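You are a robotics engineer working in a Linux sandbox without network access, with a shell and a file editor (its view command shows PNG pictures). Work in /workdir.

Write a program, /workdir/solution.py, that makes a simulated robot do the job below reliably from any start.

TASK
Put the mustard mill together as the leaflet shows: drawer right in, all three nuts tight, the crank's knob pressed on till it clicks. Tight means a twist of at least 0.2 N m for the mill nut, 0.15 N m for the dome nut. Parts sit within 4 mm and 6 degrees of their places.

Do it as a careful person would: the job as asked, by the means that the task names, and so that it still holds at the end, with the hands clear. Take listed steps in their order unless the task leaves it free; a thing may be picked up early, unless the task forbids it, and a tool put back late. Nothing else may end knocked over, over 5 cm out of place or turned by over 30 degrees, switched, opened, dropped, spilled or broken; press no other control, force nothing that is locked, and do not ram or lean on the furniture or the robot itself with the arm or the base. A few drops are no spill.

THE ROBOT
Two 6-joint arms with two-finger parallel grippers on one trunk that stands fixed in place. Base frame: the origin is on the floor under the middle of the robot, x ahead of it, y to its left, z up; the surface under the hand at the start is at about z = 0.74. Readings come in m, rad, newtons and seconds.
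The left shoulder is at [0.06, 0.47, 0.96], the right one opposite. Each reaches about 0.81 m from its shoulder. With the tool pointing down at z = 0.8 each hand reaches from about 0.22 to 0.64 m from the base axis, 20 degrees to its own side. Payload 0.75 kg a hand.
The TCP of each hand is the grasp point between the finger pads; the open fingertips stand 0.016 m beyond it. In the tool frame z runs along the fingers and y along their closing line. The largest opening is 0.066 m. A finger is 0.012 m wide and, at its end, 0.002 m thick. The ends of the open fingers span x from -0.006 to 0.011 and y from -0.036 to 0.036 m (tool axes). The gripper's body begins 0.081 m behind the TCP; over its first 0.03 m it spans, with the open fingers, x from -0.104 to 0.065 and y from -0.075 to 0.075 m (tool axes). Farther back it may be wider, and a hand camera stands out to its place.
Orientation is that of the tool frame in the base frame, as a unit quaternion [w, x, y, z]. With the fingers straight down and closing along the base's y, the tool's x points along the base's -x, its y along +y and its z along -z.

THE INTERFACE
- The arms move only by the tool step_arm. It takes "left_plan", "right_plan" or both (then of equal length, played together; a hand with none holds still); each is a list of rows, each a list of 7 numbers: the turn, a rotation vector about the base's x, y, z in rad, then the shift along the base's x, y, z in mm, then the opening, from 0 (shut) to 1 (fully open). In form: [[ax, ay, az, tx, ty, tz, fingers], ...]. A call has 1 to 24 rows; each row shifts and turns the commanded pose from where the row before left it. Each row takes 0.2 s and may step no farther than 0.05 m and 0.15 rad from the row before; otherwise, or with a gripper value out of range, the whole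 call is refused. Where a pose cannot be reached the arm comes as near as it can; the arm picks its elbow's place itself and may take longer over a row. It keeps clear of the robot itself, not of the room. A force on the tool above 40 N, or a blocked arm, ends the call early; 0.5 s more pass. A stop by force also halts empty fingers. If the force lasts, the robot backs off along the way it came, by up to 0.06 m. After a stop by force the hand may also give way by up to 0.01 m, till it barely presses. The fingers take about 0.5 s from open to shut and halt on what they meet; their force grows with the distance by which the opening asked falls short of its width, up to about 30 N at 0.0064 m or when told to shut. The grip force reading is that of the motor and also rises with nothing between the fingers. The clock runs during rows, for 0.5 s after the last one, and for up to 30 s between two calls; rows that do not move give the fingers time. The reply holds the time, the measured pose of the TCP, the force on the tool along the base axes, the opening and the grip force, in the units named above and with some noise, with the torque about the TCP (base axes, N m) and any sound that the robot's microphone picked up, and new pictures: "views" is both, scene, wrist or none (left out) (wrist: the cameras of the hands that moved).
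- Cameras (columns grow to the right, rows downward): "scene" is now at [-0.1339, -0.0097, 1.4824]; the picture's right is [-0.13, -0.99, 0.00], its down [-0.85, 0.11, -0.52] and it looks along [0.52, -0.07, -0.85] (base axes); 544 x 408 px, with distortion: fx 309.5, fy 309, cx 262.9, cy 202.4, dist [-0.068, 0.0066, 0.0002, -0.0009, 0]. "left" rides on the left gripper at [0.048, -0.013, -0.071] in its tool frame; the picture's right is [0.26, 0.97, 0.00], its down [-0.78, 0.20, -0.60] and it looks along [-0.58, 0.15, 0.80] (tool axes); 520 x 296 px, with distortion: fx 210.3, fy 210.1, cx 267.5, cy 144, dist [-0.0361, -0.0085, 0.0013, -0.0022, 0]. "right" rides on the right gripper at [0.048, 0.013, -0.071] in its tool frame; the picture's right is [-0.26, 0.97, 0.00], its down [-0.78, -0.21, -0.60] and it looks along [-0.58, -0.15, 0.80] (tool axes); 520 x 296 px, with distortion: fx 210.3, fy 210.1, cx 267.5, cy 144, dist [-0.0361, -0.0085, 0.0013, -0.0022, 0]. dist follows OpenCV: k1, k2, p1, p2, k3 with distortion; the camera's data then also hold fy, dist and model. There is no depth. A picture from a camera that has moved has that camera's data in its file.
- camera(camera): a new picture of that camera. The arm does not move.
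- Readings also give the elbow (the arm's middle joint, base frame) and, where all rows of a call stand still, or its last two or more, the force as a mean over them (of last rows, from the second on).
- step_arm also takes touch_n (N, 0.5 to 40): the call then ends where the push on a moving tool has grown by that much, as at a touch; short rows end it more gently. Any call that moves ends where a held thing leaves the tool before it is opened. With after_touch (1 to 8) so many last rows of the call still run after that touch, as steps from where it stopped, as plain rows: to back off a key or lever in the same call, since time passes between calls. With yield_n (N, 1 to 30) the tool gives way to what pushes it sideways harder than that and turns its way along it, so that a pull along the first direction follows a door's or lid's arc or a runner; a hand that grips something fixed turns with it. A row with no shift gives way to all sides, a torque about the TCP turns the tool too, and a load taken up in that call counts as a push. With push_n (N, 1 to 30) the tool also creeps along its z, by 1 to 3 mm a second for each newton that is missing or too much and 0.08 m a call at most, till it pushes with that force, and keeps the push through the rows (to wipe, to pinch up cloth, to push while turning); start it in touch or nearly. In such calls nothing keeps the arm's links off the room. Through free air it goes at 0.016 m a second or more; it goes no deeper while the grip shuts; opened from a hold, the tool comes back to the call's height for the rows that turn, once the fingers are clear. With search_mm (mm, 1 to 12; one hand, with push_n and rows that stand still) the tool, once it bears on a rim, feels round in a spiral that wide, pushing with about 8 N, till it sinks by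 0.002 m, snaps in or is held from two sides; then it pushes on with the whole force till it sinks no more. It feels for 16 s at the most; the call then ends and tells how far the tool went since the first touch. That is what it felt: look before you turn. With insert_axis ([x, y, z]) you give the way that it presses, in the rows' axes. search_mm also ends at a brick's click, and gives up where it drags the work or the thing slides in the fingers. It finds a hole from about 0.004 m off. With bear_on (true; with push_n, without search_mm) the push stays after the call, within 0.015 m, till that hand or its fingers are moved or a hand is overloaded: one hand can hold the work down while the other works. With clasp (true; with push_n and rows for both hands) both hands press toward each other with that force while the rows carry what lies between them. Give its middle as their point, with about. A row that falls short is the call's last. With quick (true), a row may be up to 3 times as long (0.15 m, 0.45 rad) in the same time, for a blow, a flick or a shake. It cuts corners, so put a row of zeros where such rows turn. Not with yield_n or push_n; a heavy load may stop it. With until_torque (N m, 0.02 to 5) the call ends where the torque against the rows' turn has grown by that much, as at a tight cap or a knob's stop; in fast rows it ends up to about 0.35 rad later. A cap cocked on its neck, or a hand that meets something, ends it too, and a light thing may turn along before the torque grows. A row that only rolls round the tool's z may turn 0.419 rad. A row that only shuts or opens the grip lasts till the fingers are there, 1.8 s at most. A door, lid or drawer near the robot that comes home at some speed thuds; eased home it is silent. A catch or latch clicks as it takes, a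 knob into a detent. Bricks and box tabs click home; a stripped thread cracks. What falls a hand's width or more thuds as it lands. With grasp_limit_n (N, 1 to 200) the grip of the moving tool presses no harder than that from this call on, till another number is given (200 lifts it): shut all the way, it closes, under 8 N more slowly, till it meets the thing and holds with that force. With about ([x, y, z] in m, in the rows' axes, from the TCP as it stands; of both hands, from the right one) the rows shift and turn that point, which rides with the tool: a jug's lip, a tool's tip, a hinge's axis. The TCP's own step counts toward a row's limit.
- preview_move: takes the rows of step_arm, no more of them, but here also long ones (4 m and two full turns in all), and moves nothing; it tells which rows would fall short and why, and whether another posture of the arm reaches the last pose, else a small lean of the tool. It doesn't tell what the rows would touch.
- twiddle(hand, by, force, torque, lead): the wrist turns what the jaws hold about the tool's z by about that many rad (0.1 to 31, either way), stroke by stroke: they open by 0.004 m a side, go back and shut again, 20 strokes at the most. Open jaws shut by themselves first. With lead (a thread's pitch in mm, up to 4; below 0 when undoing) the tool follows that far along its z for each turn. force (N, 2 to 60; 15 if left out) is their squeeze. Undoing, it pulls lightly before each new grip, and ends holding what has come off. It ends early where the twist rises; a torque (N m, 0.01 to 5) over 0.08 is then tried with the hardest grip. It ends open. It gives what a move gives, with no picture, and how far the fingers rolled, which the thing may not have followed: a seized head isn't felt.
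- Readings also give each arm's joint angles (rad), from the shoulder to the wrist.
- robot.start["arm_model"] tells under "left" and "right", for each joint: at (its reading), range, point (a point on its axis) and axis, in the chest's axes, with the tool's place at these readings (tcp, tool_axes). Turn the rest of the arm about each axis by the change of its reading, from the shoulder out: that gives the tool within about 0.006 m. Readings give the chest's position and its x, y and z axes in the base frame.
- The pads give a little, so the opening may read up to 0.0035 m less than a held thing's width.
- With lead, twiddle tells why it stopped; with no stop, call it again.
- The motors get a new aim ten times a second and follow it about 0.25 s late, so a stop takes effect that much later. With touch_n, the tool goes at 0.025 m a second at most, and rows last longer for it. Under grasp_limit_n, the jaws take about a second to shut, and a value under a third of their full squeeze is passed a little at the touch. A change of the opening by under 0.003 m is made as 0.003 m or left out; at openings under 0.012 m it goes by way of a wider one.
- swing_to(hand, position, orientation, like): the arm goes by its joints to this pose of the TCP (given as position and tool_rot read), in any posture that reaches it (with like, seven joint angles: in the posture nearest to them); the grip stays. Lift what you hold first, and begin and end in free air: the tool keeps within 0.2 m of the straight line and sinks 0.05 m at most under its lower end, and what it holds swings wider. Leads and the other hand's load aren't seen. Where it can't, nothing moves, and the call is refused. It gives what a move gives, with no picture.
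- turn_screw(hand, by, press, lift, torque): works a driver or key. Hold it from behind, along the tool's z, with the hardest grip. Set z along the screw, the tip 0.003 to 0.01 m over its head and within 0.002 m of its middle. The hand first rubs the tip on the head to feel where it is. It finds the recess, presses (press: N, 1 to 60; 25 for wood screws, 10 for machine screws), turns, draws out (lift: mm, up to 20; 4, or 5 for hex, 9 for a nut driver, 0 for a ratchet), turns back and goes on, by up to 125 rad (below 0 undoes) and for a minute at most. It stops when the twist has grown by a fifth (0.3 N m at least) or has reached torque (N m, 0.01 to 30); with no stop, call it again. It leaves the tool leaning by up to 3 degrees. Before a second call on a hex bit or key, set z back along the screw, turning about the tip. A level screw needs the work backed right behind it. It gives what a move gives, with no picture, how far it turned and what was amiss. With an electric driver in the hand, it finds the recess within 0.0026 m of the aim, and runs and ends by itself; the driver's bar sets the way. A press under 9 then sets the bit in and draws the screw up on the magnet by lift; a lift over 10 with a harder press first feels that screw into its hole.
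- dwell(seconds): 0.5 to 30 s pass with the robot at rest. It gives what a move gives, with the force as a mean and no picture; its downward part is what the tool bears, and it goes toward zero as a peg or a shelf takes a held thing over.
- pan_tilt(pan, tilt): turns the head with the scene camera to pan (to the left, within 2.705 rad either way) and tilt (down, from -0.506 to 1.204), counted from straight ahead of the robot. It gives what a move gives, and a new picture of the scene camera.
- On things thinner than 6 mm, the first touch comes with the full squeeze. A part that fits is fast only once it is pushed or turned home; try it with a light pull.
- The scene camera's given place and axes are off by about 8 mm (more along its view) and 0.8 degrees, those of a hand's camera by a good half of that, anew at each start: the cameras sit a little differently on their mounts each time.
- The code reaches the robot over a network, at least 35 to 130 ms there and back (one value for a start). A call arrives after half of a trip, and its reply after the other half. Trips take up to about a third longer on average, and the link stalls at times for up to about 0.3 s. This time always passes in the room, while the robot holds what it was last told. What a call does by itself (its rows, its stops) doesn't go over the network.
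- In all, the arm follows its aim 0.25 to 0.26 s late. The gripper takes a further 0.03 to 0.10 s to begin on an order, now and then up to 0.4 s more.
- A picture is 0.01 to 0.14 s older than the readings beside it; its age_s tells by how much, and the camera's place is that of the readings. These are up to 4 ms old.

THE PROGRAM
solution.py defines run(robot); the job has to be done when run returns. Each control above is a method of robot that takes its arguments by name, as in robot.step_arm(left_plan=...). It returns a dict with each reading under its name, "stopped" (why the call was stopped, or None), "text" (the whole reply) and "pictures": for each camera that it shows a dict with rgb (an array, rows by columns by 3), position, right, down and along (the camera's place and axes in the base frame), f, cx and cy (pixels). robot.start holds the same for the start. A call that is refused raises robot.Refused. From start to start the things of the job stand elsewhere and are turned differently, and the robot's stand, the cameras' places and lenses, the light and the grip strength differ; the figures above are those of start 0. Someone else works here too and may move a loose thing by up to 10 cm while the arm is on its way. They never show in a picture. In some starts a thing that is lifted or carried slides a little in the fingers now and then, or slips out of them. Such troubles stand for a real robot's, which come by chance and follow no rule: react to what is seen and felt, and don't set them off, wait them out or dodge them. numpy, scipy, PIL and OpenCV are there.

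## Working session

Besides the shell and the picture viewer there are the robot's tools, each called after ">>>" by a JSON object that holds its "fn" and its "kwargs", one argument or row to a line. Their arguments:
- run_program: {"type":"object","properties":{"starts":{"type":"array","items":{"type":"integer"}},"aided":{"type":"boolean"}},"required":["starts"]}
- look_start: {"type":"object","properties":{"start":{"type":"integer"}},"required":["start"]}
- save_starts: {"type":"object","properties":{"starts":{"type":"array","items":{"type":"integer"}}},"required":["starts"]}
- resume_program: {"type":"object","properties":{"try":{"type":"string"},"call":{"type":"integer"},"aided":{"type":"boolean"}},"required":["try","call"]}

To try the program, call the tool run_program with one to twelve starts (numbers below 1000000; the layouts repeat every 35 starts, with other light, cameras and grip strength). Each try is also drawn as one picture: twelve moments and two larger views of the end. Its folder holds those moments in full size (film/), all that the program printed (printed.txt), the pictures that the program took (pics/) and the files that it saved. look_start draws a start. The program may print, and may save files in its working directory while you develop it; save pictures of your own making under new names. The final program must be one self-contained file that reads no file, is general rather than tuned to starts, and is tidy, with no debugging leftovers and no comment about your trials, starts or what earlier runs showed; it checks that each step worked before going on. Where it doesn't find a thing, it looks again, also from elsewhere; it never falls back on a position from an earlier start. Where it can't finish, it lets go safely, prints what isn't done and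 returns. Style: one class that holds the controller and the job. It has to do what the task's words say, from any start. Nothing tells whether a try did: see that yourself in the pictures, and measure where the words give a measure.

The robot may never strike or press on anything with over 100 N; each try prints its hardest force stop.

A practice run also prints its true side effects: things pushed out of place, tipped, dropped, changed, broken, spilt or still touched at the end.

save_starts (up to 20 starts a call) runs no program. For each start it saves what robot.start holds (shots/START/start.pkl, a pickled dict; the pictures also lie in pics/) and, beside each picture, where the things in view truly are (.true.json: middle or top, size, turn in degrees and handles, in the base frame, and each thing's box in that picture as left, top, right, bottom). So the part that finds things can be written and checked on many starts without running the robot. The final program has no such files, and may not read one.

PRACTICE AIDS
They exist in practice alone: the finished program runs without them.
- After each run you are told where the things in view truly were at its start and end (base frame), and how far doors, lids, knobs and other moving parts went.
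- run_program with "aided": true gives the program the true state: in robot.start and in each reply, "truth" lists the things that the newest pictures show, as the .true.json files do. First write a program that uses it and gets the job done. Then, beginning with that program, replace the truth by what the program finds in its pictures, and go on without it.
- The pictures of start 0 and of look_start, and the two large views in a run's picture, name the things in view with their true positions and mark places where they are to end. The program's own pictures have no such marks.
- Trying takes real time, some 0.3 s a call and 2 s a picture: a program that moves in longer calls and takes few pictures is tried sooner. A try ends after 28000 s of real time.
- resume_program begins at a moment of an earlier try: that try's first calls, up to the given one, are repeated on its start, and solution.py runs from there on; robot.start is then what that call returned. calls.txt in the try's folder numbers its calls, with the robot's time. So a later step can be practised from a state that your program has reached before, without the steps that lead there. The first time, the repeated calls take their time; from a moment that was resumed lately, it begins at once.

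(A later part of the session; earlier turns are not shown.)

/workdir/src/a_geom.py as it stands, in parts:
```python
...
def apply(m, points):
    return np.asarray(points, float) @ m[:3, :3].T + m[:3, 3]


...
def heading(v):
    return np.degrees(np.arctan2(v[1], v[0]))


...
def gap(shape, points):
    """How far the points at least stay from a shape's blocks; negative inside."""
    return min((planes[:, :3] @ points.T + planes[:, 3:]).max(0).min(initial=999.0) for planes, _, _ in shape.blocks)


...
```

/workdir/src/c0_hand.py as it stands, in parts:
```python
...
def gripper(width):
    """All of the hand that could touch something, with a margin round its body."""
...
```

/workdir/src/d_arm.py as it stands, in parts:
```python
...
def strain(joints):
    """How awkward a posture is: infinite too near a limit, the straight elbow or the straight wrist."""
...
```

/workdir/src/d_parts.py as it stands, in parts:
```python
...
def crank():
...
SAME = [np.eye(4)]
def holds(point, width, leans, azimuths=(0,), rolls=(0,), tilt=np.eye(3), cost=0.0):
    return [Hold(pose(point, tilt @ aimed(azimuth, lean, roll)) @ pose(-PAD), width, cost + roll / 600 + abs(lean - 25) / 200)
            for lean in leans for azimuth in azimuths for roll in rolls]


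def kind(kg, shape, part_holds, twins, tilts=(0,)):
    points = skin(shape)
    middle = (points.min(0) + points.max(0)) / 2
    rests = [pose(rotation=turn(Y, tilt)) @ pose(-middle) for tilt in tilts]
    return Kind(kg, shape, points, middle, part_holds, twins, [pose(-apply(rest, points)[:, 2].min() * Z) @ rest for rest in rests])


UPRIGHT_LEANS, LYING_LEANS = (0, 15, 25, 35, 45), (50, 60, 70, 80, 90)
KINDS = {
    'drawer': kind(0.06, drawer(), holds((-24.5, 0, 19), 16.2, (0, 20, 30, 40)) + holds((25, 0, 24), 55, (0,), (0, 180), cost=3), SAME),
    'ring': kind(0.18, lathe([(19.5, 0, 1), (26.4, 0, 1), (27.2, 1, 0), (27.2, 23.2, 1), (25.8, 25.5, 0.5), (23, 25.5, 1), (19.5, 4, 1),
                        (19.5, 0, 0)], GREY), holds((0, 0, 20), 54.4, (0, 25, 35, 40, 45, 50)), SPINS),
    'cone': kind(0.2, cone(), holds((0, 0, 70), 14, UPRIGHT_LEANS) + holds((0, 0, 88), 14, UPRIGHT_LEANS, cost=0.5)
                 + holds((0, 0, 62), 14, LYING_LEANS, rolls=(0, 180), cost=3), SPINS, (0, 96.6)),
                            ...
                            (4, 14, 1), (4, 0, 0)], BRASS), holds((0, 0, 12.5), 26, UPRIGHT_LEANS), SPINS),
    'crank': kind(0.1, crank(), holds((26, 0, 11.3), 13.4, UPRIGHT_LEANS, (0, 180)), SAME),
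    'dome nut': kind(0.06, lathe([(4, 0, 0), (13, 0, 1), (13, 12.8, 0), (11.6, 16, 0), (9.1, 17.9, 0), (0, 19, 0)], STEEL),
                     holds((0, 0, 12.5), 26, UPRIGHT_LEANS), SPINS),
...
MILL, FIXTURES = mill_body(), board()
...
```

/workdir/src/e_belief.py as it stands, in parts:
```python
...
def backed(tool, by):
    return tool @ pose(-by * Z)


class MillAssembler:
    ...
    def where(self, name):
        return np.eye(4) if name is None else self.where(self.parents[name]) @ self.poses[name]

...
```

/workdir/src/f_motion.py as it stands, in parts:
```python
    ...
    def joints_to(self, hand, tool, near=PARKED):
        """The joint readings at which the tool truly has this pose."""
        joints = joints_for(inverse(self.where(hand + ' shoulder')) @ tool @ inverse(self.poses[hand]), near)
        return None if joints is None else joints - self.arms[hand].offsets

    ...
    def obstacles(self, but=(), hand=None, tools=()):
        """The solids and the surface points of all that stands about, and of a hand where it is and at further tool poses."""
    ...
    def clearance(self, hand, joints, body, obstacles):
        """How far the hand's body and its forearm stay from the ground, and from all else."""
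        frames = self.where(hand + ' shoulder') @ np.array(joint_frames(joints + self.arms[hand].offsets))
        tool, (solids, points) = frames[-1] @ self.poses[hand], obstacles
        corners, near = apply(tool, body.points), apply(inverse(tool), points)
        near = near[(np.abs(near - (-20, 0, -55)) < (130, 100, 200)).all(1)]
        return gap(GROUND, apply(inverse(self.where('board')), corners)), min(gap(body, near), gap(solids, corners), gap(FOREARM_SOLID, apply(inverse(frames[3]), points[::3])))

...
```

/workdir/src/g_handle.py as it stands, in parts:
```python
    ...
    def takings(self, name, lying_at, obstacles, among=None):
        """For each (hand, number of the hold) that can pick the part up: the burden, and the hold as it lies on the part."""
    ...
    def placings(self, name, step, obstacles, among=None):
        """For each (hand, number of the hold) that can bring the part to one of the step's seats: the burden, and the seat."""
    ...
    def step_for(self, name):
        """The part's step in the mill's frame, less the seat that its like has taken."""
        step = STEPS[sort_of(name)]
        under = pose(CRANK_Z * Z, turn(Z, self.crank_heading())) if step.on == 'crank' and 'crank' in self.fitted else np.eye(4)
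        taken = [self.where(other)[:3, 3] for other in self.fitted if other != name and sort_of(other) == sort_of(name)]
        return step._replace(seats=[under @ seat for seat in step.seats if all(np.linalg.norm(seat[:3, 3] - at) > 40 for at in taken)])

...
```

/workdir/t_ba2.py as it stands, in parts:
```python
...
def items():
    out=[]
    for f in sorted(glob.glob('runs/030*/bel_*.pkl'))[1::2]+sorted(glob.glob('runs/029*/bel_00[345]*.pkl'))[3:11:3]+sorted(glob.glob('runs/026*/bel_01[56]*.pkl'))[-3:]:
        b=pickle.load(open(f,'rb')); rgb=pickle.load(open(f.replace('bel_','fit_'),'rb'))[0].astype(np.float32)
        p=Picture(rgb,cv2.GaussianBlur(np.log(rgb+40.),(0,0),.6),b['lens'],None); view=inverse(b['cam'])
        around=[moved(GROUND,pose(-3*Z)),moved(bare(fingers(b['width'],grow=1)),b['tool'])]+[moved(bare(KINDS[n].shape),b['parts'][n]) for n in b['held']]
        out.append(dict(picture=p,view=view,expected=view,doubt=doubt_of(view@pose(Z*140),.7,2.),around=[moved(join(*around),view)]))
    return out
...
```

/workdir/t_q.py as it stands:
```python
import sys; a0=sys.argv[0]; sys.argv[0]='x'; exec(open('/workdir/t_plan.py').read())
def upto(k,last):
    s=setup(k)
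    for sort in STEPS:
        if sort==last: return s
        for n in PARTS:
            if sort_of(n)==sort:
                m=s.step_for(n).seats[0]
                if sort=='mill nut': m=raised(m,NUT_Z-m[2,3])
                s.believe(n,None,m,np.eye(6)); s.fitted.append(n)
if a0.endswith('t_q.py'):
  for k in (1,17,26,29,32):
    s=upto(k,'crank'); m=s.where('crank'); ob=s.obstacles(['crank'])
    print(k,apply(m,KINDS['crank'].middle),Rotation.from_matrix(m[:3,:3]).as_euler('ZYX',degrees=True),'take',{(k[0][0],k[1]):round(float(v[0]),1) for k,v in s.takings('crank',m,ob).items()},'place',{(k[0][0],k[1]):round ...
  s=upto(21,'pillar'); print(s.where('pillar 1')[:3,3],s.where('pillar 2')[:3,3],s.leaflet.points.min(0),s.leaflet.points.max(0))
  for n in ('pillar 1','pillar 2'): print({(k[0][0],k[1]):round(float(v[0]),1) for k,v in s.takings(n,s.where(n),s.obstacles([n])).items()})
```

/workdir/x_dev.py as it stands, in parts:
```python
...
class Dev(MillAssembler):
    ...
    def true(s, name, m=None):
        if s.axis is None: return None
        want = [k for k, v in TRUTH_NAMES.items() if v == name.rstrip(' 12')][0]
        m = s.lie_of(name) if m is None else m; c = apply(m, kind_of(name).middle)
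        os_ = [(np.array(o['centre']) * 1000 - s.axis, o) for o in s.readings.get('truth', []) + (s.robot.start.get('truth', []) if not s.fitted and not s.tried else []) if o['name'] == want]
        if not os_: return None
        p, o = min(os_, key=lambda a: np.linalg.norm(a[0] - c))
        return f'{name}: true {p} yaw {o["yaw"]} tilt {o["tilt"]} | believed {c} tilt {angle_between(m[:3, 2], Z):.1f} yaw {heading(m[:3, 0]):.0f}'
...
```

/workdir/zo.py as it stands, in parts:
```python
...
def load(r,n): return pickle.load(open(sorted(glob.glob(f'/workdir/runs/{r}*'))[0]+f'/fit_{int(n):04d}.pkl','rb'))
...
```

```bash
cd /workdir && cat src/i_find.py src/d_search.py x_dev.py f1.py mk.sh ev.sh
```

```text
    # ------------------------------------------------------------ finding the mill and the parts

    def find_mill(self):
        """Finds the board and the leaflet with the head's camera, then the mill on the board with each hand's."""
        for hand in HANDS:
            self.take_command(hand)
            self.travel(hand)
        for pan, tilt in ((-0.1, 0.85), (-0.4, 0.95), (0.3, 0.95), (0.0, 0.65)):
            picture = picture_of(self.call('pan_tilt', pan=pan, tilt=tilt)['pictures']['scene'])
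            board_, contrast = white_sheet(picture, inverse(picture.given), BOARD_TOP,
                                           lattice(range(300, 720, 7), range(-380, 380, 7), [748]), range(-15, 16, 3))
            if contrast > 0.35:
                break
        else:
            raise RuntimeError('the work board is not to be seen')
        self.believe('base', 'board', inverse(board_), adjoint(board_) @ doubt_of(np.eye(4), (0.3, 0.3, 2), (12, 12, 4)) @ adjoint(board_).T)
        self.believe('scene camera', 'base', picture.given, doubt_of(np.eye(4), 0.6, (5, 5, 8)))
        for name in ('board', 'mill'):
            self.observe('scene', picture, name)
        view = inverse(self.where('scene camera'))
        self.leaflet = moved(LEAFLET, white_sheet(picture, view, SHEET, lattice(range(170, 320, 5), range(-200, 200, 5), [0]), range(-20, 21, 2))[0])
        for hand in HANDS:
            sightings = (seen for seen in self.survey([hand], MILL_SKIN[::40] * (1.2, 1.2, 1), 6, 0) if 'mill' in seen)
            if len(list(itertools.islice(sightings, 2))) < 2:
                raise RuntimeError(f"the {hand} hand's camera does not find the mill")

    def survey(self, hands, spots, most, enough):
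        """Takes pictures from above, each from where it shows most of the spots not well seen so far; yields what each showed."""
        solids, options = self.obstacles()[0], []
        places = lattice(range(-280, 121, 80), range(-400, 401, 80), [190]) + self.chance.uniform(-20, 20, 3) * (1, 1, 0)
        for hand, place, azimuth, lean in itertools.product(hands, places, range(0, 360, 30), (0, 25)):
            tool = pose(place, aimed(azimuth, lean))
            camera, cost = tool @ self.poses[hand + ' camera'], strain(self.joints_to(hand, tool))
            if cost < 2.5:
                rays = spots - camera[:3, 3]
                ahead = rays @ camera[:3, :3]
                shown = (np.abs(ahead[:, :2]) < ahead[:, 2:] * (1.15, 0.62)).all(1)
                shown &= cast(moved(fingers(WIDEST, grow=3), tool), camera[:3, 3], rays)[0] > 1
                options.append((hand, tool, shown * np.minimum(300 / np.linalg.norm(rays, axis=1), 1) ** 3 * (1 - cost / 10)))
        wanted = np.where(ground_under(spots)[:, 2] < 0, 0.5, 1)
        while options and most:
            hand, tool, worth = options.pop(np.argmax([worth @ wanted for _, _, worth in options]))
            if worth @ wanted < enough:
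                return
            if self.burden(hand, [(backed(tool, -25), WIDEST)], self.obstacles()) == np.inf:
                continue
            if min(self.clearance(hand, self.joints_to(hand, tool), gripper(WIDEST), self.obstacles(hand=OTHER[hand]))) < 60:
                self.travel(OTHER[hand])
            self.arms[hand].opening = WIDEST
            self.travel(hand, tool)
            seen = self.look(hand)
            eye = self.where(hand + ' camera')[:3, 3]
            rays = spots - eye
            wanted = wanted * (1 - 0.7 * worth * ((1 - cast(solids, eye, rays)[0]) * np.linalg.norm(rays, axis=1) < 25))
            options = [option for option in options if apart(option[1], tool)[0] > 90]
            most -= 1
            yield seen

    def lie_of(self, name):
        """A part's pose over the board."""
        return inverse(self.where('board')) @ self.where(name)

    def best_find(self, name, guesses, studies, sway=None):
        furniture, sort = moved(self.furniture([name]), inverse(self.where('board'))), sort_of(name)
        finds = [refined(sort, m, sway or (10 if sort == 'crank' or 0.1 < abs(m[2, 2]) < 0.9 else 0.5), studies, furniture) for m in guesses]
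        self.note_finds(name, finds)
        return max(finds, key=lambda find: find.score, default=Find(0, None, None))

    def search(self, names, region, lasts):
        """Surveys a region and takes each part to be where it fits best, the plain cases first; gives the scores."""
        spots = lattice(np.arange(*region[:2], 35) + 10, np.arange(*region[2:], 35) + 10, [10])
        views = [self.view for _ in self.survey(HANDS, spots, 16, 4)]
        studies, scores = [study_of(view, moved(self.furniture(), inverse(self.where('board')))) for view in views], {}
        for least, name in itertools.product((0.9, 0.5), names):
            if name not in scores and studies:
                guesses = [lasts[name]] if name in lasts else []
                find = self.best_find(name, guesses + list(itertools.islice(proposals(sort_of(name), studies, region), 7)), studies)
                if find.score > least:
                    scores[name] = find.score
                    self.parts.add(name)
                    self.believe(name, 'board', find.pose, find.doubt + doubt_of(pose(kind_of(name).middle), 1, 1))
                    for study in studies:
                        take_in(study, moved(bare(kind_of(name).shape), find.pose))
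        return scores

    def inspect(self, name):
        """Looks closely at a part from two sides and settles how it lies; tells whether it is there."""
        middle, m, views = kind_of(name).middle, self.lie_of(name), []
        target, across = apply(self.where(name), middle), m[:3, 1]
        for _ in range(2):
            for hand in sorted(HANDS, key=lambda hand: np.linalg.norm(self.where(hand + ' shoulder')[:3, 3] - target)):
                self.travel(OTHER[hand])
                if self.post(hand, target, across, 25, 50):
                    self.look(hand)
                    views.append(self.view)
                    across = (target - self.where(hand + ' camera')[:3, 3]) * (1, 1, 0)
                    break
        if not views:
            return True
        studies = [study_of(view, moved(self.furniture([name]), inverse(self.where('board')))) for view in views]
        flat = m @ turned_about(middle, turn_between(Z, m[2, :3])) if m[2, 2] > 0.8 else m
        guesses = [m, flat] + [flat @ turned_about(middle, turn(axis, 15)) for axis in (X, -X, Y, -Y)]
        finds = [self.best_find(name, guesses, studies, 6)]
        if name == 'knob' and m[2, 2] < 0.8:
            finds.append(self.best_find(name, [finds[0].pose @ turned_about(middle, turn(Y, 180))], studies, 6))
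            self.note('HOLE', [(f.score, hole_shown(f.pose, views)) for f in finds])
            finds.sort(key=lambda find: -find.score - 3 * hole_shown(find.pose, views))
        find = self.best_find(name, [finds[0].pose], studies, 3)
        if find.score > 0.7:
            self.believe(name, 'board', find.pose, find.doubt + doubt_of(pose(middle), 1, 1))
        return find.score > 0.7

    def find_parts(self):
        """Searches for the parts that are missing: round where they were last, then all over the table and from other places."""
        lasts = {name: self.lie_of(name) for name in PARTS if name in self.poses}
        for attempt in range(5):
            missing, region = [name for name in PARTS if name not in self.parts], SEARCHED
            if not missing:
                return
            if attempt < 2 and all(name in self.poses for name in missing):
                places = np.array([apply(lasts.get(name, self.lie_of(name)), kind_of(name).middle)[:2] for name in missing])
                region = np.stack([places.min(0) - 125, places.max(0) + 125], 1).ravel()
            for name, score in self.search(missing, region, lasts).items():
                plain = score > 1 and name not in ('crank', 'bridge') and abs(self.poses[name][2, 2]) > 0.99
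                if not plain and not self.inspect(name):
                    self.parts.remove(name)
        if len(self.parts) < len(PARTS):
            raise RuntimeError(f"the {' and the '.join(sorted(set(PARTS) - self.parts))} cannot be found")



# ---------------------------------------------------------------- searching pictures

# camera: its pose over the board; hands: their solids there at the time
View = namedtuple('View', 'picture camera hands')
# At every second pixel of a view: its likeness to each colour, and the depth and colour of the things known.
Study = namedtuple('Study', 'view likeness depth colours')
Find = namedtuple('Find', 'score pose doubt')
# Lightness, warmth and greenness of a tone, and those of each colour as it looks from afar, with their spreads.
HUE_AXES = np.array([(1 / 3, 1 / 3, 1 / 3), (1, 0, -1), (-0.5, 1, -0.5)])
HUES = np.array([(5.42, 0.04, 0.01), (4.72, 0.42, -0.04), (4.78, 0.47, -0.015), (4.9, 0.43, 0.05), (4.58, 0.01, 0), (4.42, 0.03, 0),
                 (4.76, 0.01, 0), (4.83, 0.78, 0.2), (4.68, 0.58, -0.23), (5.08, 0.04, 0)])
HUE_SPREADS = (0.22, 0.06, 0.03) + np.abs(HUES[:, 1:]) @ ((0.12, 0.14, 0), (0, 0, 0.18)) - np.outer(np.arange(10) == WHITE, 0.07 * X)
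CELL, LAYERS = 4.0, np.array([4, 11, 18, 26, 35, 45, 56, 72, 92, 112])


def mean_over(image, lens, view, points, places):
    """For each place the mean of the image over the points, shifted to that place."""
    return sample(image, project(lens, apply(view, places[:, None] + points))).mean(1)


def white_sheet(picture, view, corners, places, yaws):
    """The pose at which a white quadrangle stands out most from what is round it, and by how much."""
    rim = join(*(line(corners[i - 1], corners[i], spacing=25) for i in range(4)))
    inward = 9 * np.cross(unit(np.cross(corners[1] - corners[0], corners[2] - corners[1])), rim.tangents)
    blue = cv2.GaussianBlur(picture.tone[..., 2], (0, 0), 1.0)
    inside, outside = (np.array([mean_over(blue, picture.lens, view, points @ turn(Z, yaw).T, places) for yaw in yaws])
                       for points in (rim.points + inward, rim.points - inward))
    i, j = np.unravel_index((inside - outside).argmax(), inside.shape)
    return pose(places[j], turn(Z, yaws[i])), (inside - outside).max()


def backdrop(view, solids):
    rows, columns = view.picture.rgb[::2, ::2].shape[:2]
    rays = rays_of(view.picture.lens, 2 * lattice(range(columns), range(rows)))
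    return [a.reshape(rows, columns) for a in cast(moved(solids, inverse(view.camera)), np.zeros(3), rays)]


def study_of(view, furniture):
    """The colours are taken as under an even white light, going by the board or else by the table."""
    depth, colours = backdrop(view, join(furniture, view.hands))
    rgb = cv2.GaussianBlur(view.picture.rgb, (0, 0), 0.9)[::2, ::2]
    ground = WHITE if (colours == WHITE).sum() > 300 else TABLE
    if (colours == ground).any():
        rgb = rgb * COLOURS[ground] / np.maximum(np.percentile(rgb[colours == ground], 60, axis=0), 5)
    light = ndimage.grey_closing(np.where(colours == WHITE, rgb[..., 2] / COLOURS[WHITE, 2], 0), 41)
    light = ndimage.gaussian_filter(np.where(light > 0.5, np.clip(light, 0.7, 1.6), 1), 3)
    hues = np.log(rgb / light[..., None] + 40) @ HUE_AXES.T
    likeness = np.exp(-0.5 * (((hues[:, :, None] - HUES) / HUE_SPREADS) ** 2).sum(-1))
    return Study(view, likeness, np.minimum(depth, 9999).astype(np.float32), colours)


def take_in(study, solids):
    """Adds to the things known in a study."""
    depth, colours = backdrop(study.view, solids)
    nearer = depth < study.depth
    study.depth[nearer], study.colours[nearer] = depth[nearer], colours[nearer]


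def votes(study, points, colours):
    """How well a study shows the points, and that times how much they look like these colours rather than like what is known."""
    points = apply(inverse(study.view.camera), points)
    pixels = project(study.view.picture.lens, points)
    shown = in_frame(study.view.picture, pixels) & (points[..., 2] > 30)
    column, row = np.moveaxis((pixels * shown[..., None] / 2).round().astype(int), -1, 0)
    shown &= cv2.erode(study.depth, np.ones((3, 3)))[row, column] > points[..., 2] - 12
    like, known = study.likeness[row, column, colours], study.colours[row, column]
    usual = study.likeness[row, column, np.where((0 <= known) & (known < STEEL), known, colours)]
    weight = shown * (250 / np.maximum(np.linalg.norm(points, axis=-1), 200)) ** 3
    return np.array([weight, weight * ((like - usual) / (like + usual + 0.15) - 0.3 * (like < 0.03))])


def ground_under(places):
    x, y = places[..., :1], places[..., 1:2]
    return places * (1, 1, 0) + Z * np.where((BOARD[0] < x) & (x < BOARD[1]) & (BOARD[2] < y) & (y < BOARD[3]), 0, TABLE_TOP)


@functools.cache
def core(sort):
    """Some points just under a part's surface, with their colours."""
    kind_, points, colours = KINDS[sort], [], []
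    targets = lattice(*(np.linspace(a, b, int((b - a) / 5) + 3)[1:-1] for a, b in zip(kind_.skin.min(0), kind_.skin.max(0))))
    for way in (X, -X, Y, -Y, Z, Z):
        rays = unit(targets - 2000 * way)
        depth, colour = cast(kind_.shape, 2000 * way, rays)
        points += list(2000 * way + rays[colour >= 0] * (depth[colour >= 0, None] + 2))
        colours += list(colour[colour >= 0])
    pick = np.random.default_rng(0).permutation(len(points))[:70]
    return np.array(points)[pick], np.array(colours)[pick]


def mismatch(kind_, a, b):
    """By what distance and angle a part's pose differs from the nearest twin of another."""
    middle, axis = pose(kind_.middle), Z if len(kind_.twins) >= len(SPINS) else X
    return np.array([apart(a @ middle, b @ middle)[0],
                     min(angle_between(a[:3, :3] @ axis, (b @ twin)[:3, :3] @ axis) for twin in (kind_.twins[0], kind_.twins[-1]))])


def proposals(sort, studies, region):
    """The poses in a region (x0, x1, y0, y1) at which the studies show most of a part's colours, the best first."""
    kind_, (points, colours), options = KINDS[sort], core(sort), []
    xs, ys = np.arange(*region[:2], CELL), np.arange(*region[2:], CELL)
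    places = ground_under(lattice(xs, ys, [0])).reshape(len(ys), len(xs), 3)

    @functools.cache
    def agreement(colour, layer):
        weight, total = sum(votes(study, places + LAYERS[layer] * Z, colour) for study in studies)
        return np.pad(total / (weight + 0.4), 25, constant_values=-0.3)

    for rest, lift in itertools.product(kind_.rests, (0, 7)):
        for yaw in range(0, 360, 360 if len(kind_.twins) >= len(SPINS) and rest[2, 2] > 0.99 else 15):
            lie = pose(lift * Z, turn(Z, yaw)) @ rest
            at = apply(lie, points)
            cells = zip(colours, np.abs(at[:, 2:] - LAYERS).argmin(1), (at[:, :2] / CELL).round().astype(int) + 25)
            score = np.mean([agreement(colour, layer)[j:j + len(ys), i:i + len(xs)] for colour, layer, (i, j) in cells], 0)
            peaks = np.argwhere((score == ndimage.maximum_filter(score, 7)) & (score > 0.03))
            options += [(score[j, i] - lift / 200, pose(places[j, i]) @ lie) for j, i in peaks]
    chosen = []
    for _, m in sorted(options, key=lambda option: -option[0]):
        others = np.reshape([mismatch(kind_, m, other) for other in chosen], (-1, 2))
        if (others > (14, 35)).any(1).all() and (others[:, 0] < 25).sum() < 4:
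            chosen.append(m)
            yield m


def refined(sort, m, sway, studies, furniture):
    """Draws a part's pose onto its edges in the views that show it best, tilting it by about the sway, and scores it."""
    kind_, (points, colours), matches = KINDS[sort], core(sort), {}
    doubt = doubt_of(pose(kind_.middle, m[:3, :3].T), (sway, sway, 7), (3, 3, 0.5 + sway / 3))
    clear = np.array([votes(study, apply(m, points), colours)[0].mean() for study in studies])
    best = [i for i in np.argsort(-clear)[:4] if clear[i] > 0.15 * clear.max()]
    for i in best + best[:2]:
        view = studies[i].view
        expected = inverse(view.camera) @ m
        slopes = adjoint(expected)
        spread = slopes @ doubt @ slopes.T + doubt_of(expected @ pose(kind_.middle), 0.7, 1.3)
        found = fit(view.picture, kind_.shape, expected, spread, [moved(join(furniture, view.hands), inverse(view.camera))], 2)
        matches[i] = found.match
        if found.match > 0.4:
            gain = np.linalg.solve(spread, slopes @ doubt).T
            m, doubt = m @ pose_of(gain @ motion_of(found.view @ inverse(expected))), doubt - gain @ (spread - found.doubt) @ gain.T
    weight, total = sum(votes(study, apply(m, points), colours) for study in studies).mean(1)
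    match = sum(clear[i] * match for i, match in matches.items()) / (clear[best].sum() + 0.03)
    return Find(match + 0.5 * total / (weight + 0.2), m, doubt)


def hole_shown(m, views):
    """How much the views speak for, or against, a dark hole in the foot of a knob at this pose."""
    total = 0.0
    for view in views:
        seen, picture = inverse(view.camera) @ m, view.picture
        middle, rim = (sample(picture.tone[..., 0], project(picture.lens, apply(seen, circle(r, 0).points))) for r in (2, 8.5))
        total += max(unit(seen[:3, 3]) @ seen[:3, 2] - 0.25, 0) * (np.median(rim) - np.percentile(middle, 30) - 0.3)
    return total


import pickle, time, os, traceback, sys
np.set_printoptions(precision=1, suppress=True, linewidth=200)
TRUTH_NAMES = {'mill drawer': 'drawer', 'grinding ring': 'ring', 'grinding cone': 'cone', 'brass hopper': 'hopper', 'black pillar': 'pillar',
               'mill bridge': 'bridge', 'mill nut': 'mill nut', 'red crank': 'crank', 'dome nut': 'dome nut', 'crank knob': 'knob'}
LOG = open('log.txt', 'w')
class Dev(MillAssembler):
    calls = 0; shots = 0; loud = 1; _all = []; _line = []; _dots = []; axis = None
    def __init__(s, robot):
        super().__init__(robot)
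        body = [o for o in robot.start.get('truth', []) if o['name'] == 'mill body']
        if body: s.axis = np.array([body[0]['centre'][0] * 1000 + 28, body[0]['centre'][1] * 1000, 748])
    def say(s, *a):
        print(f'[{s.calls} {s.readings["clock"]:.0f}s]', *a, file=LOG, flush=True)
    def note(s, *a, truth=()):
        if a[0] == 'TROUBLE': a = (*a, [f'{f.name}:{f.lineno}' for f in traceback.extract_tb(a[1].__traceback__)[1:] if f.name not in ('call',)][:7])
        s.say(*a, *[str(s.true(n)).split('|')[0] for n in truth])
    def note_finds(s, name, finds):
        out = []
        for f in sorted(finds, key=lambda f: -f.score):
            if all((mismatch(kind_of(name), f.pose, g.pose) > (4, 6)).any() for g in out): out.append(f)
        s.say('FINDS', name, ' | '.join(f'{f.score:.2f} {apply(f.pose, kind_of(name).middle).round().astype(int)} t{angle_between(f.pose[:3, 2], Z):.0f} y{heading(f.pose[:3, 0 if f.pose[2, 2] > .9 else 2]):.0f}' for f in out[:3]), '||', str(s.true(name, out[0].pose)).split('|')[0].split(':')[-1] if out else '')
    def call(s, control, **k):
        s.calls += 1
        r = super().call(control, **k)
        extra = {key: v for key, v in r.items() if not key.startswith(('left_', 'right_', 'chest', 'head', 'left joints', 'right joints')) and key not in ('clock', 'text', 'pictures', 'truth', 'taken') and v}
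        if extra: s.say('REPLY', extra)
        return r
    def snap(s, camera):
        s.shots += 1
        return super().snap(camera)
    def measure(s, camera, picture, name, but=()):
        out = super().measure(camera, picture, name, but); s._all.append(out[0])
        return out
    def observe(s, camera, picture, name, but=()):
        before = inverse(s.where(camera + ' camera')) @ s.where(name)
        around = s.scenery(camera, [name, *s.members(name, but)])
        shape = s.shape_of(name, but); s._all = []
        ok = super().observe(camera, picture, name, but); f = s._all[0]
        if len(s._all) > 1 and s._all[1].match > max(f.match + 0.1, 0.45 if name != 'mill' else 0.6): f = s._all[1]; s.say('JUMP', name, round(s._all[0].match, 2))
        mid = pose(kind_of(name).middle if name in s.parts else TOP * Z * (name == 'mill'))
        d = apart(before @ mid, f.view @ mid)
        if f.count: s._line.append(f'{name}{"" if ok else "!"} {f.match:.2f}/{f.count:.0f} {d[0]:.1f}mm {d[1]:.1f}d')
        sm = visible_edges(picture, moved(shape, f.view), around)
        if len(sm.points):
            pl, w = edge_candidates(picture, sm, 2)
            s._dots.append((sm.pixels, (np.minimum(2 * w, 1) * np.exp(-.5 * (pl / .8) ** 2)).max(1)))
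        s._pic = picture
        return ok
    def look(s, hand, *names):
        s._line = []; s._dots = []
        seen = super().look(hand, *names)
        s.say('look', hand[0], '; '.join(s._line))
        ok, png = cv2.imencode('.png', s._pic.rgb.astype(np.uint8))
        pickle.dump(dict(png=png, dots=s._dots, label='; '.join(s._line), lens=s._pic.lens, camera=s.view.camera, hands=tuple(s.view.hands), board=s.where('board'), leaflet=tuple(s.leaflet),
                         parts={n: s.where(n) for n in s.parts}, truth=s.readings.get('truth'), axis=s.axis), open(f'fit_{s.calls:04d}.pkl', 'wb'))
        return seen
    def checkpoint(s, tag):
        d = {k: v for k, v in s.__dict__.items() if k not in ('robot', '_pic', 'view', '_all', '_dots', '_line')}
        d['leaflet'] = tuple(s.leaflet); d['readings'] = {k: v for k, v in s.readings.items() if k != 'pictures'}
        d['arms'] = {h: {**a.__dict__, 'way_back': a.way_back and tuple(a.way_back)} for h, a in s.arms.items()}
        pickle.dump(d, open(f'ck_{tag}.pkl', 'wb')); s.say('CHECKPOINT', tag, 'call', s.calls, 'shots', s.shots, 'cpu', round(time.process_time()))
    @classmethod
    def restore(cls, robot, path):
        s = cls.__new__(cls); s.__dict__.update(pickle.load(open(path, 'rb'))); s.leaflet = Shape(*s.leaflet); s.robot = robot
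        s.arms = {h: SimpleNamespace(**{**a, 'way_back': a['way_back'] and Step(*a['way_back'])}) for h, a in s.arms.items()}
        s.readings.update(robot.start); s.resumed = True
        return s
    resumed = False
    def find_mill(s):
        if not s.resumed: super().find_mill(); s.say('MILL', inverse(s.where('base'))[:3, 3], s.axis); s.checkpoint('mill')
    def find_parts(s):
        n = s.calls; super().find_parts()
        if s.calls > n: s.checkpoint(f'found{s.calls}')
    def true(s, name, m=None):
        if s.axis is None: return None
        want = [k for k, v in TRUTH_NAMES.items() if v == name.rstrip(' 12')][0]
        m = s.lie_of(name) if m is None else m; c = apply(m, kind_of(name).middle)
        os_ = [(np.array(o['centre']) * 1000 - s.axis, o) for o in s.readings.get('truth', []) + (s.robot.start.get('truth', []) if not s.fitted and not s.tried else []) if o['name'] == want]
        if not os_: return None
        p, o = min(os_, key=lambda a: np.linalg.norm(a[0] - c))
        return f'{name}: true {p} yaw {o["yaw"]} tilt {o["tilt"]} | believed {c} tilt {angle_between(m[:3, 2], Z):.1f} yaw {heading(m[:3, 0]):.0f}'
    def inspect(s, name):
        s.say('INSPECT', name); return super().inspect(name)
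    def move(s, c):
        T = c.seat @ kind_of(c.name).holds[c.number].tool; P = s.where(c.name) @ c.taken
        s.say('PLAN', c.name, c.hand, c.step.on, c.seat[:3, 3], f'cost {c.cost:.1f} pick az {heading(P[:3, 2]):.0f} lean {angle_between(P[:3, 2], -Z):.0f} place az {heading(T[:3, 2]):.0f} lean {angle_between(T[:3, 2], -Z):.0f}')
        super().move(c); s.say('MOVED', s.true(c.name), np.array(s.shortfall(c.name))); s.checkpoint(f'moved{s.calls}')
    def lift(s, hand):
        s.say('width', s.width(hand)); super().lift(hand)
    def secure(s, name):
        super().secure(name); s.checkpoint(name.replace(' ', ''))
    def point_crank(s):
        super().point_crank(); s.say('POINTED', s.true('crank')); s.checkpoint(f'pointed{s.calls}')
    def post(s, hand, target, *a, **k):
        ok = super().post(hand, target, *a, **k); T = s.where(hand)
        s.say('post', ok, hand, f'az {heading(T[:3, 2]):.0f} lean {angle_between(T[:3, 2], -Z):.0f} back {np.linalg.norm(T[:3, 3] - target):.0f}'); return ok
    def pass_gate(s, name, seat, step, gate, *a):
        n = s.calls; super().pass_gate(name, seat, step, gate, *a); s.say('PASSED', name, round(gate), 'calls', s.calls - n)
    def slide(s, hand, tool, *a, **k):
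        super().slide(hand, tool, *a, **k)
        n = s.arms[hand].load
        if n: s.say('   at', s.where(n)[:3, 3], 'miss', s.where(n)[:3, 3] - (tool @ s.poses[n])[:3, 3], f'tilt {angle_between(s.where(n)[:3, 2], Z):.1f} yaw {heading(s.where(n)[:3, 0]):.1f}', 'F', np.array(s.readings[hand + '_force']))
def run(robot):
    s = Dev(robot)
    try: s.assemble()
    except Exception: traceback.print_exc(file=sys.stdout, limit=-3)
    print('calls', s.calls, 'cpu', round(time.process_time()))
cat src/[a-k]*_*.py x_dev.py $1 > solution.py; python3 -m pyflakes solution.py 2>/dev/null | grep -v "redefinition\|imported but" ; python3 -c "compile(open('solution.py').read(),'s','exec')"
# usage: ev.sh run [pattern]   main events
grep -h "${2:-PLAN\|TROUBLE\|MOVED\|REPLY\|LEAD\|PRESS\|POINTED\|friction}" runs/$1/log.txt | sed 's/  */ /g; s/\[ /[/g; s/; the commanded pose is now the measured one//; s/ believed / b /; s/stopped in row/row/' | cut -c1-${3:-170}
```

```bash
cd /workdir && sh mk.sh f1.py && OMP_NUM_THREADS=1 timeout 500 python3 t_q.py; ls shots/1/pics shots/17/pics; python3 - <<'E'
import json,glob
for k in (1,17,32,26,29,21):
    T=json.load(open(glob.glob(f'/workdir/shots/{k}/pics/*scene.true.json')[0])); T=T if isinstance(T,list) else T['things']
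    print(k,[(o['name'],[round(x*1000) for x in o['centre']],[round(x*1000) for x in o['size']],o['yaw'],o['tilt']) for o in T if 'crank'==o['name'][-5:] or 'body' in o['name'] or ('pillar' in o['name'] and k==21)])
E
```

```text
1 [-146.  235.   13.] [-152.    0.    0.] take {} place {('l', 9): 1.5}
17 [-150.  338.   13.] [52.  0.  0.] take {} place {('l', 9): 1.5}
26 [-130.  342.   13.] [170.   0.   0.] take {('l', 0): 3.8, ('l', 1): 3.0, ('l', 2): 4.7, ('l', 3): 4.2, ('l', 4): 5.1, ('l', 5): 5.2, ('l', 6): 5.7, ('l', 9): 5.2} place {}
29 [-193.  332.   13.] [-111.    0.    0.] take {('l', 0): 2.4, ('l', 1): 2.5, ('l', 2): 3.3, ('l', 3): 3.3, ('l', 4): 3.7, ('l', 5): 3.7, ('l', 6): 3.9, ('l', 7): 3.9, ('l', 8): 3.8, ('l', 9): 3.8} place {}
32 [-136.  294.   18.] [-146.    0.    9.] take {} place {('l', 3): 1.9, ('l', 5): 0.7, ('l', 7): 0.5, ('l', 9): 0.8}
shots/1/pics:
000_left.json
000_left.png
000_left.true.json
000_right.json
000_right.png
000_right.true.json
000_scene.json
000_scene.png
000_scene.true.json

shots/17/pics:
000_left.json
000_left.png
000_left.true.json
000_right.json
000_right.png
000_right.true.json
000_scene.json
000_scene.png
000_scene.true.json
1 [('red crank', [414, 218, 761], [101, 28, 26], -152.0, 0), ('mill body', [532, -17, 821], [156, 180, 146], -90.0, 0)]
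17 [('red crank', [410, 321, 761], [101, 28, 26], 52.0, 0), ('mill body', [532, -17, 821], [156, 180, 146], -90.0, 0)]
32 [('red crank', [324, 277, 766], [101, 28, 26], -146.0, 9), ('mill body', [432, -17, 821], [156, 180, 146], -90.0, 0)]
26 [('red crank', [430, 275, 761], [101, 28, 26], 170.0, 0), ('mill body', [532, -67, 821], [156, 180, 146], -90.0, 0)]
29 [('red crank', [367, 265, 761], [101, 28, 26], -111.0, 0), ('mill body', [532, -67, 821], [156, 180, 146], -90.0, 0)]
21 [('black pillar', [785, -283, 769], [18, 18, 58], 69.0, 0), ('black pillar', [587, -119, 777], [18, 18, 58], 165.0, 0), ('red crank', [383, 303, 761], [101, 28, 26], -116.0, 0), ('mill body', [532, -17, 821], [156, 180, 146], -90.0, 0)]Traceback (most recent call last):
  File "/workdir/t_q.py", line 15, in <module>
    s=upto(21,'pillar'); print(s.where('pillar 1')[:3,3],s.where('pillar 2')[:3,3],s.leaflet.points.min(0),s.leaflet.points.max(0))
                                                                                   ~~~~~~~~~~~~~~~~~~~~^^^
    return umr_minimum(a, axis, None, out, keepdims, initial, where)
ValueError: zero-size array to reduction operation minimum which has no identity
```

```bash
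cd /workdir && cat > t_r.py <<'E'
import sys; sys.argv[0]='y'; exec(open('/workdir/t_q.py').read().replace("a0=sys.argv[0]","a0='y'"))
for k in (1,17,32):
    s=upto(k,'crank'); m=s.where('crank'); ob=s.obstacles(['crank'])
    print(k,m[:3,3],'gap to fixtures',gap(FIXTURES,apply(m,KINDS['crank'].skin)))
    for i,h in enumerate(KINDS['crank'].holds[:6]):
        T=m@h.tool; q=s.joints_to('left',T)
        print('  ',i,round(strain(q),1),[np.round(s.clearance('left',s.joints_to('left',backed(T,b)),gripper(31),ob),1) for b in (0,15)] if q is not None else None)
E
OMP_NUM_THREADS=1 python3 t_r.py
```

```text
1 [-112.4  252.9   -0.2] gap to fixtures -1.2410200999079848
   0 0.3 [array([ 3.5, -0.5]), array([18.5, 11.5])]
   1 0.2 [array([ 3.5, -0.5]), array([18.5, 11.5])]
   2 0.3 [array([ 2.4, -0.9]), array([16.9,  8.8])]
   3 0.2 [array([ 2.4, -0.8]), array([16.9,  9.6])]
   4 0.4 [array([ 2.1, -1.2]), array([15.7,  6.9])]
   5 0.3 [array([ 2.1, -0.8]), array([15.7,  8.7])]
17 [-173.4  308.    -0.1] gap to fixtures 0.36906175796244156
   0 0.2 [array([ 3.4, -0.9]), array([18.4, 11.4])]
   1 0.2 [array([ 3.5, -0.8]), array([18.5, 11.5])]
   2 0.3 [array([ 2.4, -0.6]), array([16.9,  8.6])]
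   3 0.3 [array([ 2.4, -2. ]), array([16.9,  9.9])]
   4 0.3 [array([ 2.1, -0.9]), array([15.7,  6.9])]
   5 0.3 [array([ 2.1, -0.8]), array([15.7,  9. ])]
32 [-103.3  313.6    5. ] gap to fixtures -0.6071524844800393
   0 0.6 [array([ 5.9, -1.1]), array([20.7, 12.8])]
   1 0.4 [array([ 5.9, -1.1]), array([20.7, 12.8])]
   2 0.5 [array([ 4.9, -1.3]), array([19.2, 12.1])]
   3 0.7 [array([ 4.9, -2.1]), array([19.2, 10.5])]
   4 0.6 [array([ 4.5, -2.2]), array([18. , 10.3])]
   5 0.7 [array([ 4.5, -2.5]), array([18. ,  9.8])]
```

View /workdir/shots/1/pics/000_scene.png

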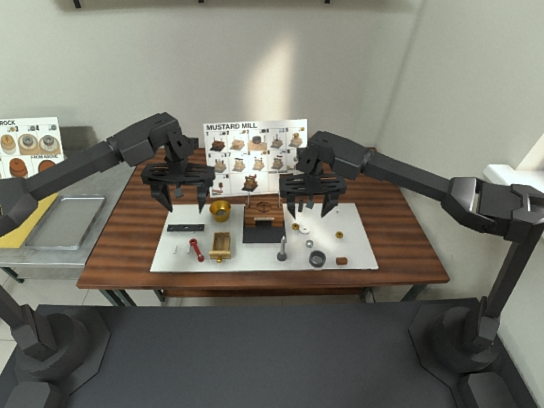

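```bash
cd /workdir && python3 - <<'E'
import re
p='src/d_parts.py'; s=open(p).read()
s=s.replace("""    'crank': kind(0.1, crank(), holds((26, 0, 11.3), 13.4, UPRIGHT_LEANS, (0, 180)), SAME),
""","""    'crank': kind(0.1, crank(), [hold for x in (26, 40, 54) for hold in holds(
        (x, 0, 11.3), 13.4, (*UPRIGHT_LEANS, 52), (0, 180), cost=(x - 26) / 14)], SAME),
""")
open(p,'w').write(s)
E
sh mk.sh f1.py; cat > t_r.py <<'E'
import sys; sys.argv[0]='y'; exec(open('/workdir/t_q.py').read().replace("a0=sys.argv[0]","a0='y'"))
for k in (1,17,26,29,32,0,2,16,20,6,7):
    s=upto(k,'crank'); m=s.where('crank'); ob=s.obstacles(['crank'])
    t0=time.time()
    print(k,s.axis,'take',{k[0][0]+str(k[1]):round(float(v[0]),1) for k,v in s.takings('crank',m,ob).items()},'\n    place',{k[0][0]+str(k[1]):(round(float(v[0]),1),round(heading(v[1][:3,0]))) for k,v in s.placings('crank',s.step_for('crank'),ob).items()},round(time.time()-t0))
E
OMP_NUM_THREADS=1 python3 t_r.py
```

```text
1 [560. -17. 748.] take {'l12': 5.0, 'l13': 5.1, 'l14': 6.3, 'l15': 5.6, 'l16': 7.1, 'l17': 5.9, 'l18': 7.8, 'l19': 6.1, 'l20': 8.5, 'l21': 6.2, 'l23': 6.8, 'l24': 4.8, 'l25': 4.6, 'l26': 5.6, 'l27': 5.4, 'l28': 6.0, 'l29': 5.8, 'l30': 6.5, 'l31': 6.0, 'l32': 6.9, 'l33': 6.0, 'l35': 6.6} 
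    place {'l9': (1.5, 140), 'l11': (1.0, 140), 'l19': (3.7, 140), 'l21': (1.6, 130), 'l23': (1.3, 130), 'l31': (2.6, 140), 'l33': (1.9, 140), 'l35': (2.0, 150)} 0
17 [560. -17. 748.] take {'l12': 4.2, 'l13': 4.1, 'l14': 5.0, 'l15': 4.8, 'l16': 5.6, 'l17': 5.3, 'l18': 6.1, 'l19': 5.6, 'l20': 6.6, 'l21': 5.5, 'l22': 7.9, 'l23': 5.3, 'l24': 4.5, 'l25': 4.5, 'l26': 5.4, 'l27': 5.3, 'l28': 5.8, 'l29': 5.6, 'l30': 6.1, 'l31': 5.9, 'l32': 6.5, 'l33': 5.8, 'l34': 8.7, 'l35': 5.6} 
    place {'l9': (1.5, 140), 'l11': (1.0, 140), 'l19': (3.7, 140), 'l21': (1.6, 130), 'l23': (1.3, 130), 'l31': (2.6, 140), 'l33': (1.9, 140), 'l35': (2.0, 150)} 0
26 [560. -67. 748.] take {'l0': 3.8, 'l1': 3.0, 'l2': 4.7, 'l3': 4.2, 'l4': 5.1, 'l5': 5.2, 'l6': 5.7, 'l9': 5.2, 'l11': 5.8, 'l12': 4.7, 'l13': 3.8, 'l14': 6.1, 'l15': 4.8, 'l16': 6.8, 'l17': 5.9, 'l18': 7.5, 'l21': 5.5, 'l23': 5.3, 'l24': 5.4, 'l25': 4.6, 'l26': 6.6, 'l27': 5.6, 'l28': 7.1, 'l29': 6.7, 'l30': 7.6, 'l32': 8.5, 'l33': 5.9, 'l35': 5.6} 
    place {'l11': (3.6, 130), 'l21': (6.1, 130), 'l23': (2.3, 130), 'l33': (3.6, 130), 'l35': (2.3, 130)} 0
29 [560. -67. 748.] take {'l0': 2.4, 'l1': 2.5, 'l2': 3.3, 'l3': 3.3, 'l4': 3.7, 'l5': 3.7, 'l6': 3.9, 'l7': 3.9, 'l8': 3.8, 'l9': 3.8, 'l10': 3.6, 'l11': 4.4, 'l12': 3.4, 'l13': 3.5, 'l14': 4.3, 'l15': 4.3, 'l16': 4.7, 'l17': 4.6, 'l18': 4.8, 'l19': 4.8, 'l20': 4.8, 'l21': 4.8, 'l22': 4.6, 'l23': 5.3, 'l24': 4.4, 'l25': 4.5, 'l26': 5.3, 'l27': 5.3, 'l28': 5.7, 'l29': 5.6, 'l30': 5.9, 'l31': 5.8, 'l32': 5.8, 'l33': 5.7, 'l34': 5.7, 'l35': 6.3} 
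    place {'l11': (3.6, 130), 'l21': (6.1, 130), 'l23': (2.3, 130), 'l33': (3.6, 130), 'l35': (2.3, 130)} 0
32 [460. -17. 748.] take {'l24': 5.4, 'l25': 5.3, 'l26': 5.4, 'l27': 6.4, 'l28': 5.9, 'l29': 6.6, 'l30': 6.6, 'l32': 7.2} 
    place {'l3': (1.9, 130), 'l5': (0.7, 130), 'l7': (0.5, 130), 'l9': (0.8, 140), 'l11': (1.1, 110), 'l15': (1.9, 130), 'l17': (1.5, 130), 'l19': (1.3, 130), 'l21': (1.1, 150), 'l23': (1.6, 150), 'l27': (1.6, 130), 'l29': (1.4, 150), 'l31': (1.2, 150), 'l33': (1.3, 150), 'l35': (1.9, 150)} 1
0 [510. -67. 748.] take {'l0': 3.2, 'l1': 3.3, 'l2': 4.1, 'l3': 4.2, 'l4': 4.9, 'l5': 4.8, 'l6': 5.8, 'l7': 5.3, 'l9': 5.8} 
    place {'l7': (4.1, 130), 'l9': (1.2, 130), 'l11': (1.1, 130), 'l19': (2.8, 130), 'l21': (1.3, 130), 'l23': (1.4, 130), 'l31': (2.2, 130), 'l33': (1.8, 130), 'l35': (1.9, 120)} 0
2 [ 510. -117.  748.] take {'l0': 1.0, 'l1': 1.2, 'l2': 1.3, 'l3': 1.1, 'l4': 1.5, 'l5': 1.2, 'l7': 1.4, 'l9': 1.5, 'l11': 1.6, 'l12': 1.8, 'l13': 1.9, 'l14': 2.1, 'l15': 1.8, 'l16': 2.2, 'l17': 1.9, 'l18': 2.4, 'l19': 2.0, 'l21': 2.2, 'l23': 2.3, 'l24': 3.8, 'l25': 3.9, 'l26': 3.8, 'l27': 3.7, 'l28': 3.5, 'l29': 3.3, 'l30': 3.5, 'l31': 3.2, 'l33': 3.3, 'l35': 3.4} 
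    place {'l11': (5.6, 130), 'l23': (2.9, 130), 'l33': (4.6, 130), 'l35': (2.6, 130), 'r0': (4.4, 150), 'r2': (3.9, 110), 'r13': (5.4, 150), 'r14': (5.1, 110), 'r16': (6.0, 110), 'r28': (4.5, 110)} 0
16 [ 510. -167.  748.] take {'l0': 5.9, 'l1': 5.6, 'l2': 6.3, 'l3': 6.1, 'l4': 6.8, 'l5': 6.6, 'l6': 7.4, 'l7': 7.4, 'l9': 7.0, 'l11': 6.7, 'l12': 3.8, 'l13': 3.7, 'l14': 4.9, 'l15': 4.5, 'l16': 5.4, 'l17': 4.9, 'l18': 5.9, 'l19': 5.1, 'l20': 6.4, 'l21': 5.1, 'l22': 7.4, 'l23': 5.6, 'l24': 4.5, 'l25': 4.5, 'l26': 5.3, 'l27': 5.3, 'l28': 5.8, 'l29': 5.6, 'l30': 6.0, 'l31': 5.8, 'l32': 6.1, 'l33': 5.8, 'l34': 7.0, 'l35': 5.6} 
    place {'r0': (0.8, 150), 'r1': (0.9, 150), 'r2': (1.0, 110), 'r3': (1.1, 150), 'r4': (1.7, 110), 'r5': (1.5, 150), 'r6': (2.8, 110), 'r7': (2.0, 150), 'r8': (4.8, 110), 'r9': (3.1, 150), 'r11': (4.2, 150), 'r12': (1.2, 150), 'r13': (1.2, 150), 'r14': (1.4, 110), 'r15': (1.9, 150), 'r16': (1.9, 110), 'r17': (2.4, 150), 'r18': (2.8, 110), 'r19': (3.2, 150), 'r20': (3.7, 110), 'r21': (5.0, 150), 'r22': (5.3, 110), 'r24': (1.3, 150), 'r25': (1.3, 150), 'r26': (1.9, 110), 'r27': (1.8, 150), 'r28': (2.0, 110), 'r29': (2.6, 150), 'r30': (2.4, 110), 'r31': (4.4, 150), 'r32': (2.9, 110), 'r34': (3.8, 110)} 1
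20 [ 410. -167.  748.] take {'l0': 1.3, 'l1': 1.4, 'l2': 1.7, 'l3': 1.4, 'l4': 1.8, 'l5': 1.6, 'l6': 2.0, 'l7': 1.8, 'l8': 2.2, 'l9': 2.2, 'l10': 3.7, 'l11': 3.0, 'l12': 2.0, 'l13': 2.0, 'l14': 2.2, 'l15': 2.0, 'l16': 2.3, 'l17': 2.1, 'l18': 2.5, 'l19': 2.4, 'l20': 2.8, 'l21': 2.8, 'l22': 3.9, 'l24': 2.9, 'l25': 3.0, 'l26': 3.1, 'l27': 2.8, 'l28': 3.2, 'l29': 2.9, 'l30': 3.4, 'l31': 3.4, 'l32': 3.7, 'l33': 4.7, 'l34': 4.5, 'r9': 3.7, 'r21': 3.7, 'r31': 4.7, 'r33': 5.4} 
    place {'l9': (5.5, 120), 'l11': (2.0, 120), 'l21': (3.1, 120), 'l23': (1.9, 120), 'l33': (2.6, 120), 'l35': (2.0, 120), 'r0': (0.3, 130), 'r1': (0.4, 150), 'r2': (0.4, 110), 'r3': (0.4, 150), 'r4': (0.7, 110), 'r5': (0.5, 150), 'r6': (0.9, 110), 'r7': (0.5, 150), 'r8': (1.1, 110), 'r9': (0.7, 150), 'r10': (1.9, 120), 'r11': (0.8, 150), 'r12': (0.7, 120), 'r13': (0.7, 150), 'r14': (0.7, 150), 'r15': (1.0, 150), 'r16': (0.8, 150), 'r17': (1.0, 150), 'r18': (1.1, 150), 'r19': (1.1, 150), 'r20': (1.6, 110), 'r21': (1.1, 150), 'r22': (2.0, 120), 'r23': (1.2, 150), 'r24': (0.7, 130), 'r25': (0.7, 150), 'r26': (1.1, 150), 'r27': (0.7, 150), 'r28': (1.2, 150), 'r29': (0.9, 150), 'r30': (1.3, 150), 'r31': (1.1, 150), 'r32': (1.6, 110), 'r33': (1.4, 150), 'r34': (1.9, 130), 'r35': (1.6, 150)} 2
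6 [ 460. -117.  748.] take {'l0': 0.9, 'l1': 1.0, 'l2': 1.3, 'l3': 1.0, 'l4': 1.5, 'l5': 1.1, 'l6': 2.3, 'l7': 1.3, 'l9': 1.4, 'l11': 1.6, 'l12': 2.8, 'l13': 3.0, 'l14': 3.3, 'l15': 2.4, 'l16': 3.0, 'l17': 2.4, 'l18': 3.7, 'l19': 2.5, 'l21': 2.6, 'l23': 2.7, 'l24': 4.5, 'l25': 4.6, 'l26': 5.7, 'l27': 4.9, 'l28': 5.7, 'l29': 5.2, 'l30': 6.6, 'l31': 5.6, 'l33': 5.7, 'l35': 5.8} 
    place {'l9': (2.5, 120), 'l11': (1.4, 120), 'l21': (2.2, 120), 'l23': (1.5, 130), 'l31': (4.3, 120), 'l33': (2.2, 120), 'l35': (2.0, 130), 'r0': (0.7, 150), 'r1': (0.8, 150), 'r2': (0.7, 110), 'r3': (1.2, 150), 'r4': (1.2, 110), 'r5': (1.9, 150), 'r6': (1.5, 110), 'r7': (3.4, 150), 'r8': (1.9, 110), 'r10': (2.9, 110), 'r12': (1.1, 150), 'r13': (1.1, 150), 'r14': (1.2, 110), 'r15': (2.0, 150), 'r16': (1.4, 120), 'r17': (3.1, 150), 'r18': (2.0, 110), 'r20': (2.2, 110), 'r22': (2.7, 110), 'r24': (1.3, 150), 'r25': (1.2, 150), 'r26': (1.6, 150), 'r27': (2.1, 150), 'r28': (1.7, 110), 'r29': (4.3, 150), 'r30': (1.9, 110), 'r32': (2.0, 110), 'r34': (2.4, 110)} 1
7 [510. -17. 748.] take {'l0': 4.1, 'l1': 4.3, 'l2': 5.0, 'l3': 4.6, 'l4': 5.7, 'l5': 5.0, 'l6': 6.3, 'l7': 5.2, 'l8': 6.8, 'l9': 5.2, 'l11': 5.9, 'l12': 4.0, 'l13': 4.0, 'l14': 5.3, 'l15': 4.8, 'l16': 6.0, 'l17': 5.1, 'l18': 6.7, 'l19': 5.3, 'l20': 7.3, 'l21': 5.2, 'l22': 8.6, 'l23': 5.8, 'l24': 4.5, 'l25': 4.6, 'l26': 5.6, 'l27': 5.4, 'l28': 6.1, 'l29': 5.8, 'l30': 6.5, 'l31': 6.0, 'l32': 6.9, 'l33': 5.9, 'l34': 8.1, 'l35': 6.5} 
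    place {'l5': (2.7, 130), 'l7': (0.8, 130), 'l9': (0.7, 130), 'l11': (0.9, 120), 'l17': (2.4, 130), 'l19': (1.5, 130), 'l21': (1.1, 130), 'l23': (1.3, 150), 'l27': (5.9, 130), 'l29': (2.0, 130), 'l31': (1.6, 130), 'l33': (1.5, 150), 'l35': (1.5, 150)} 1
```

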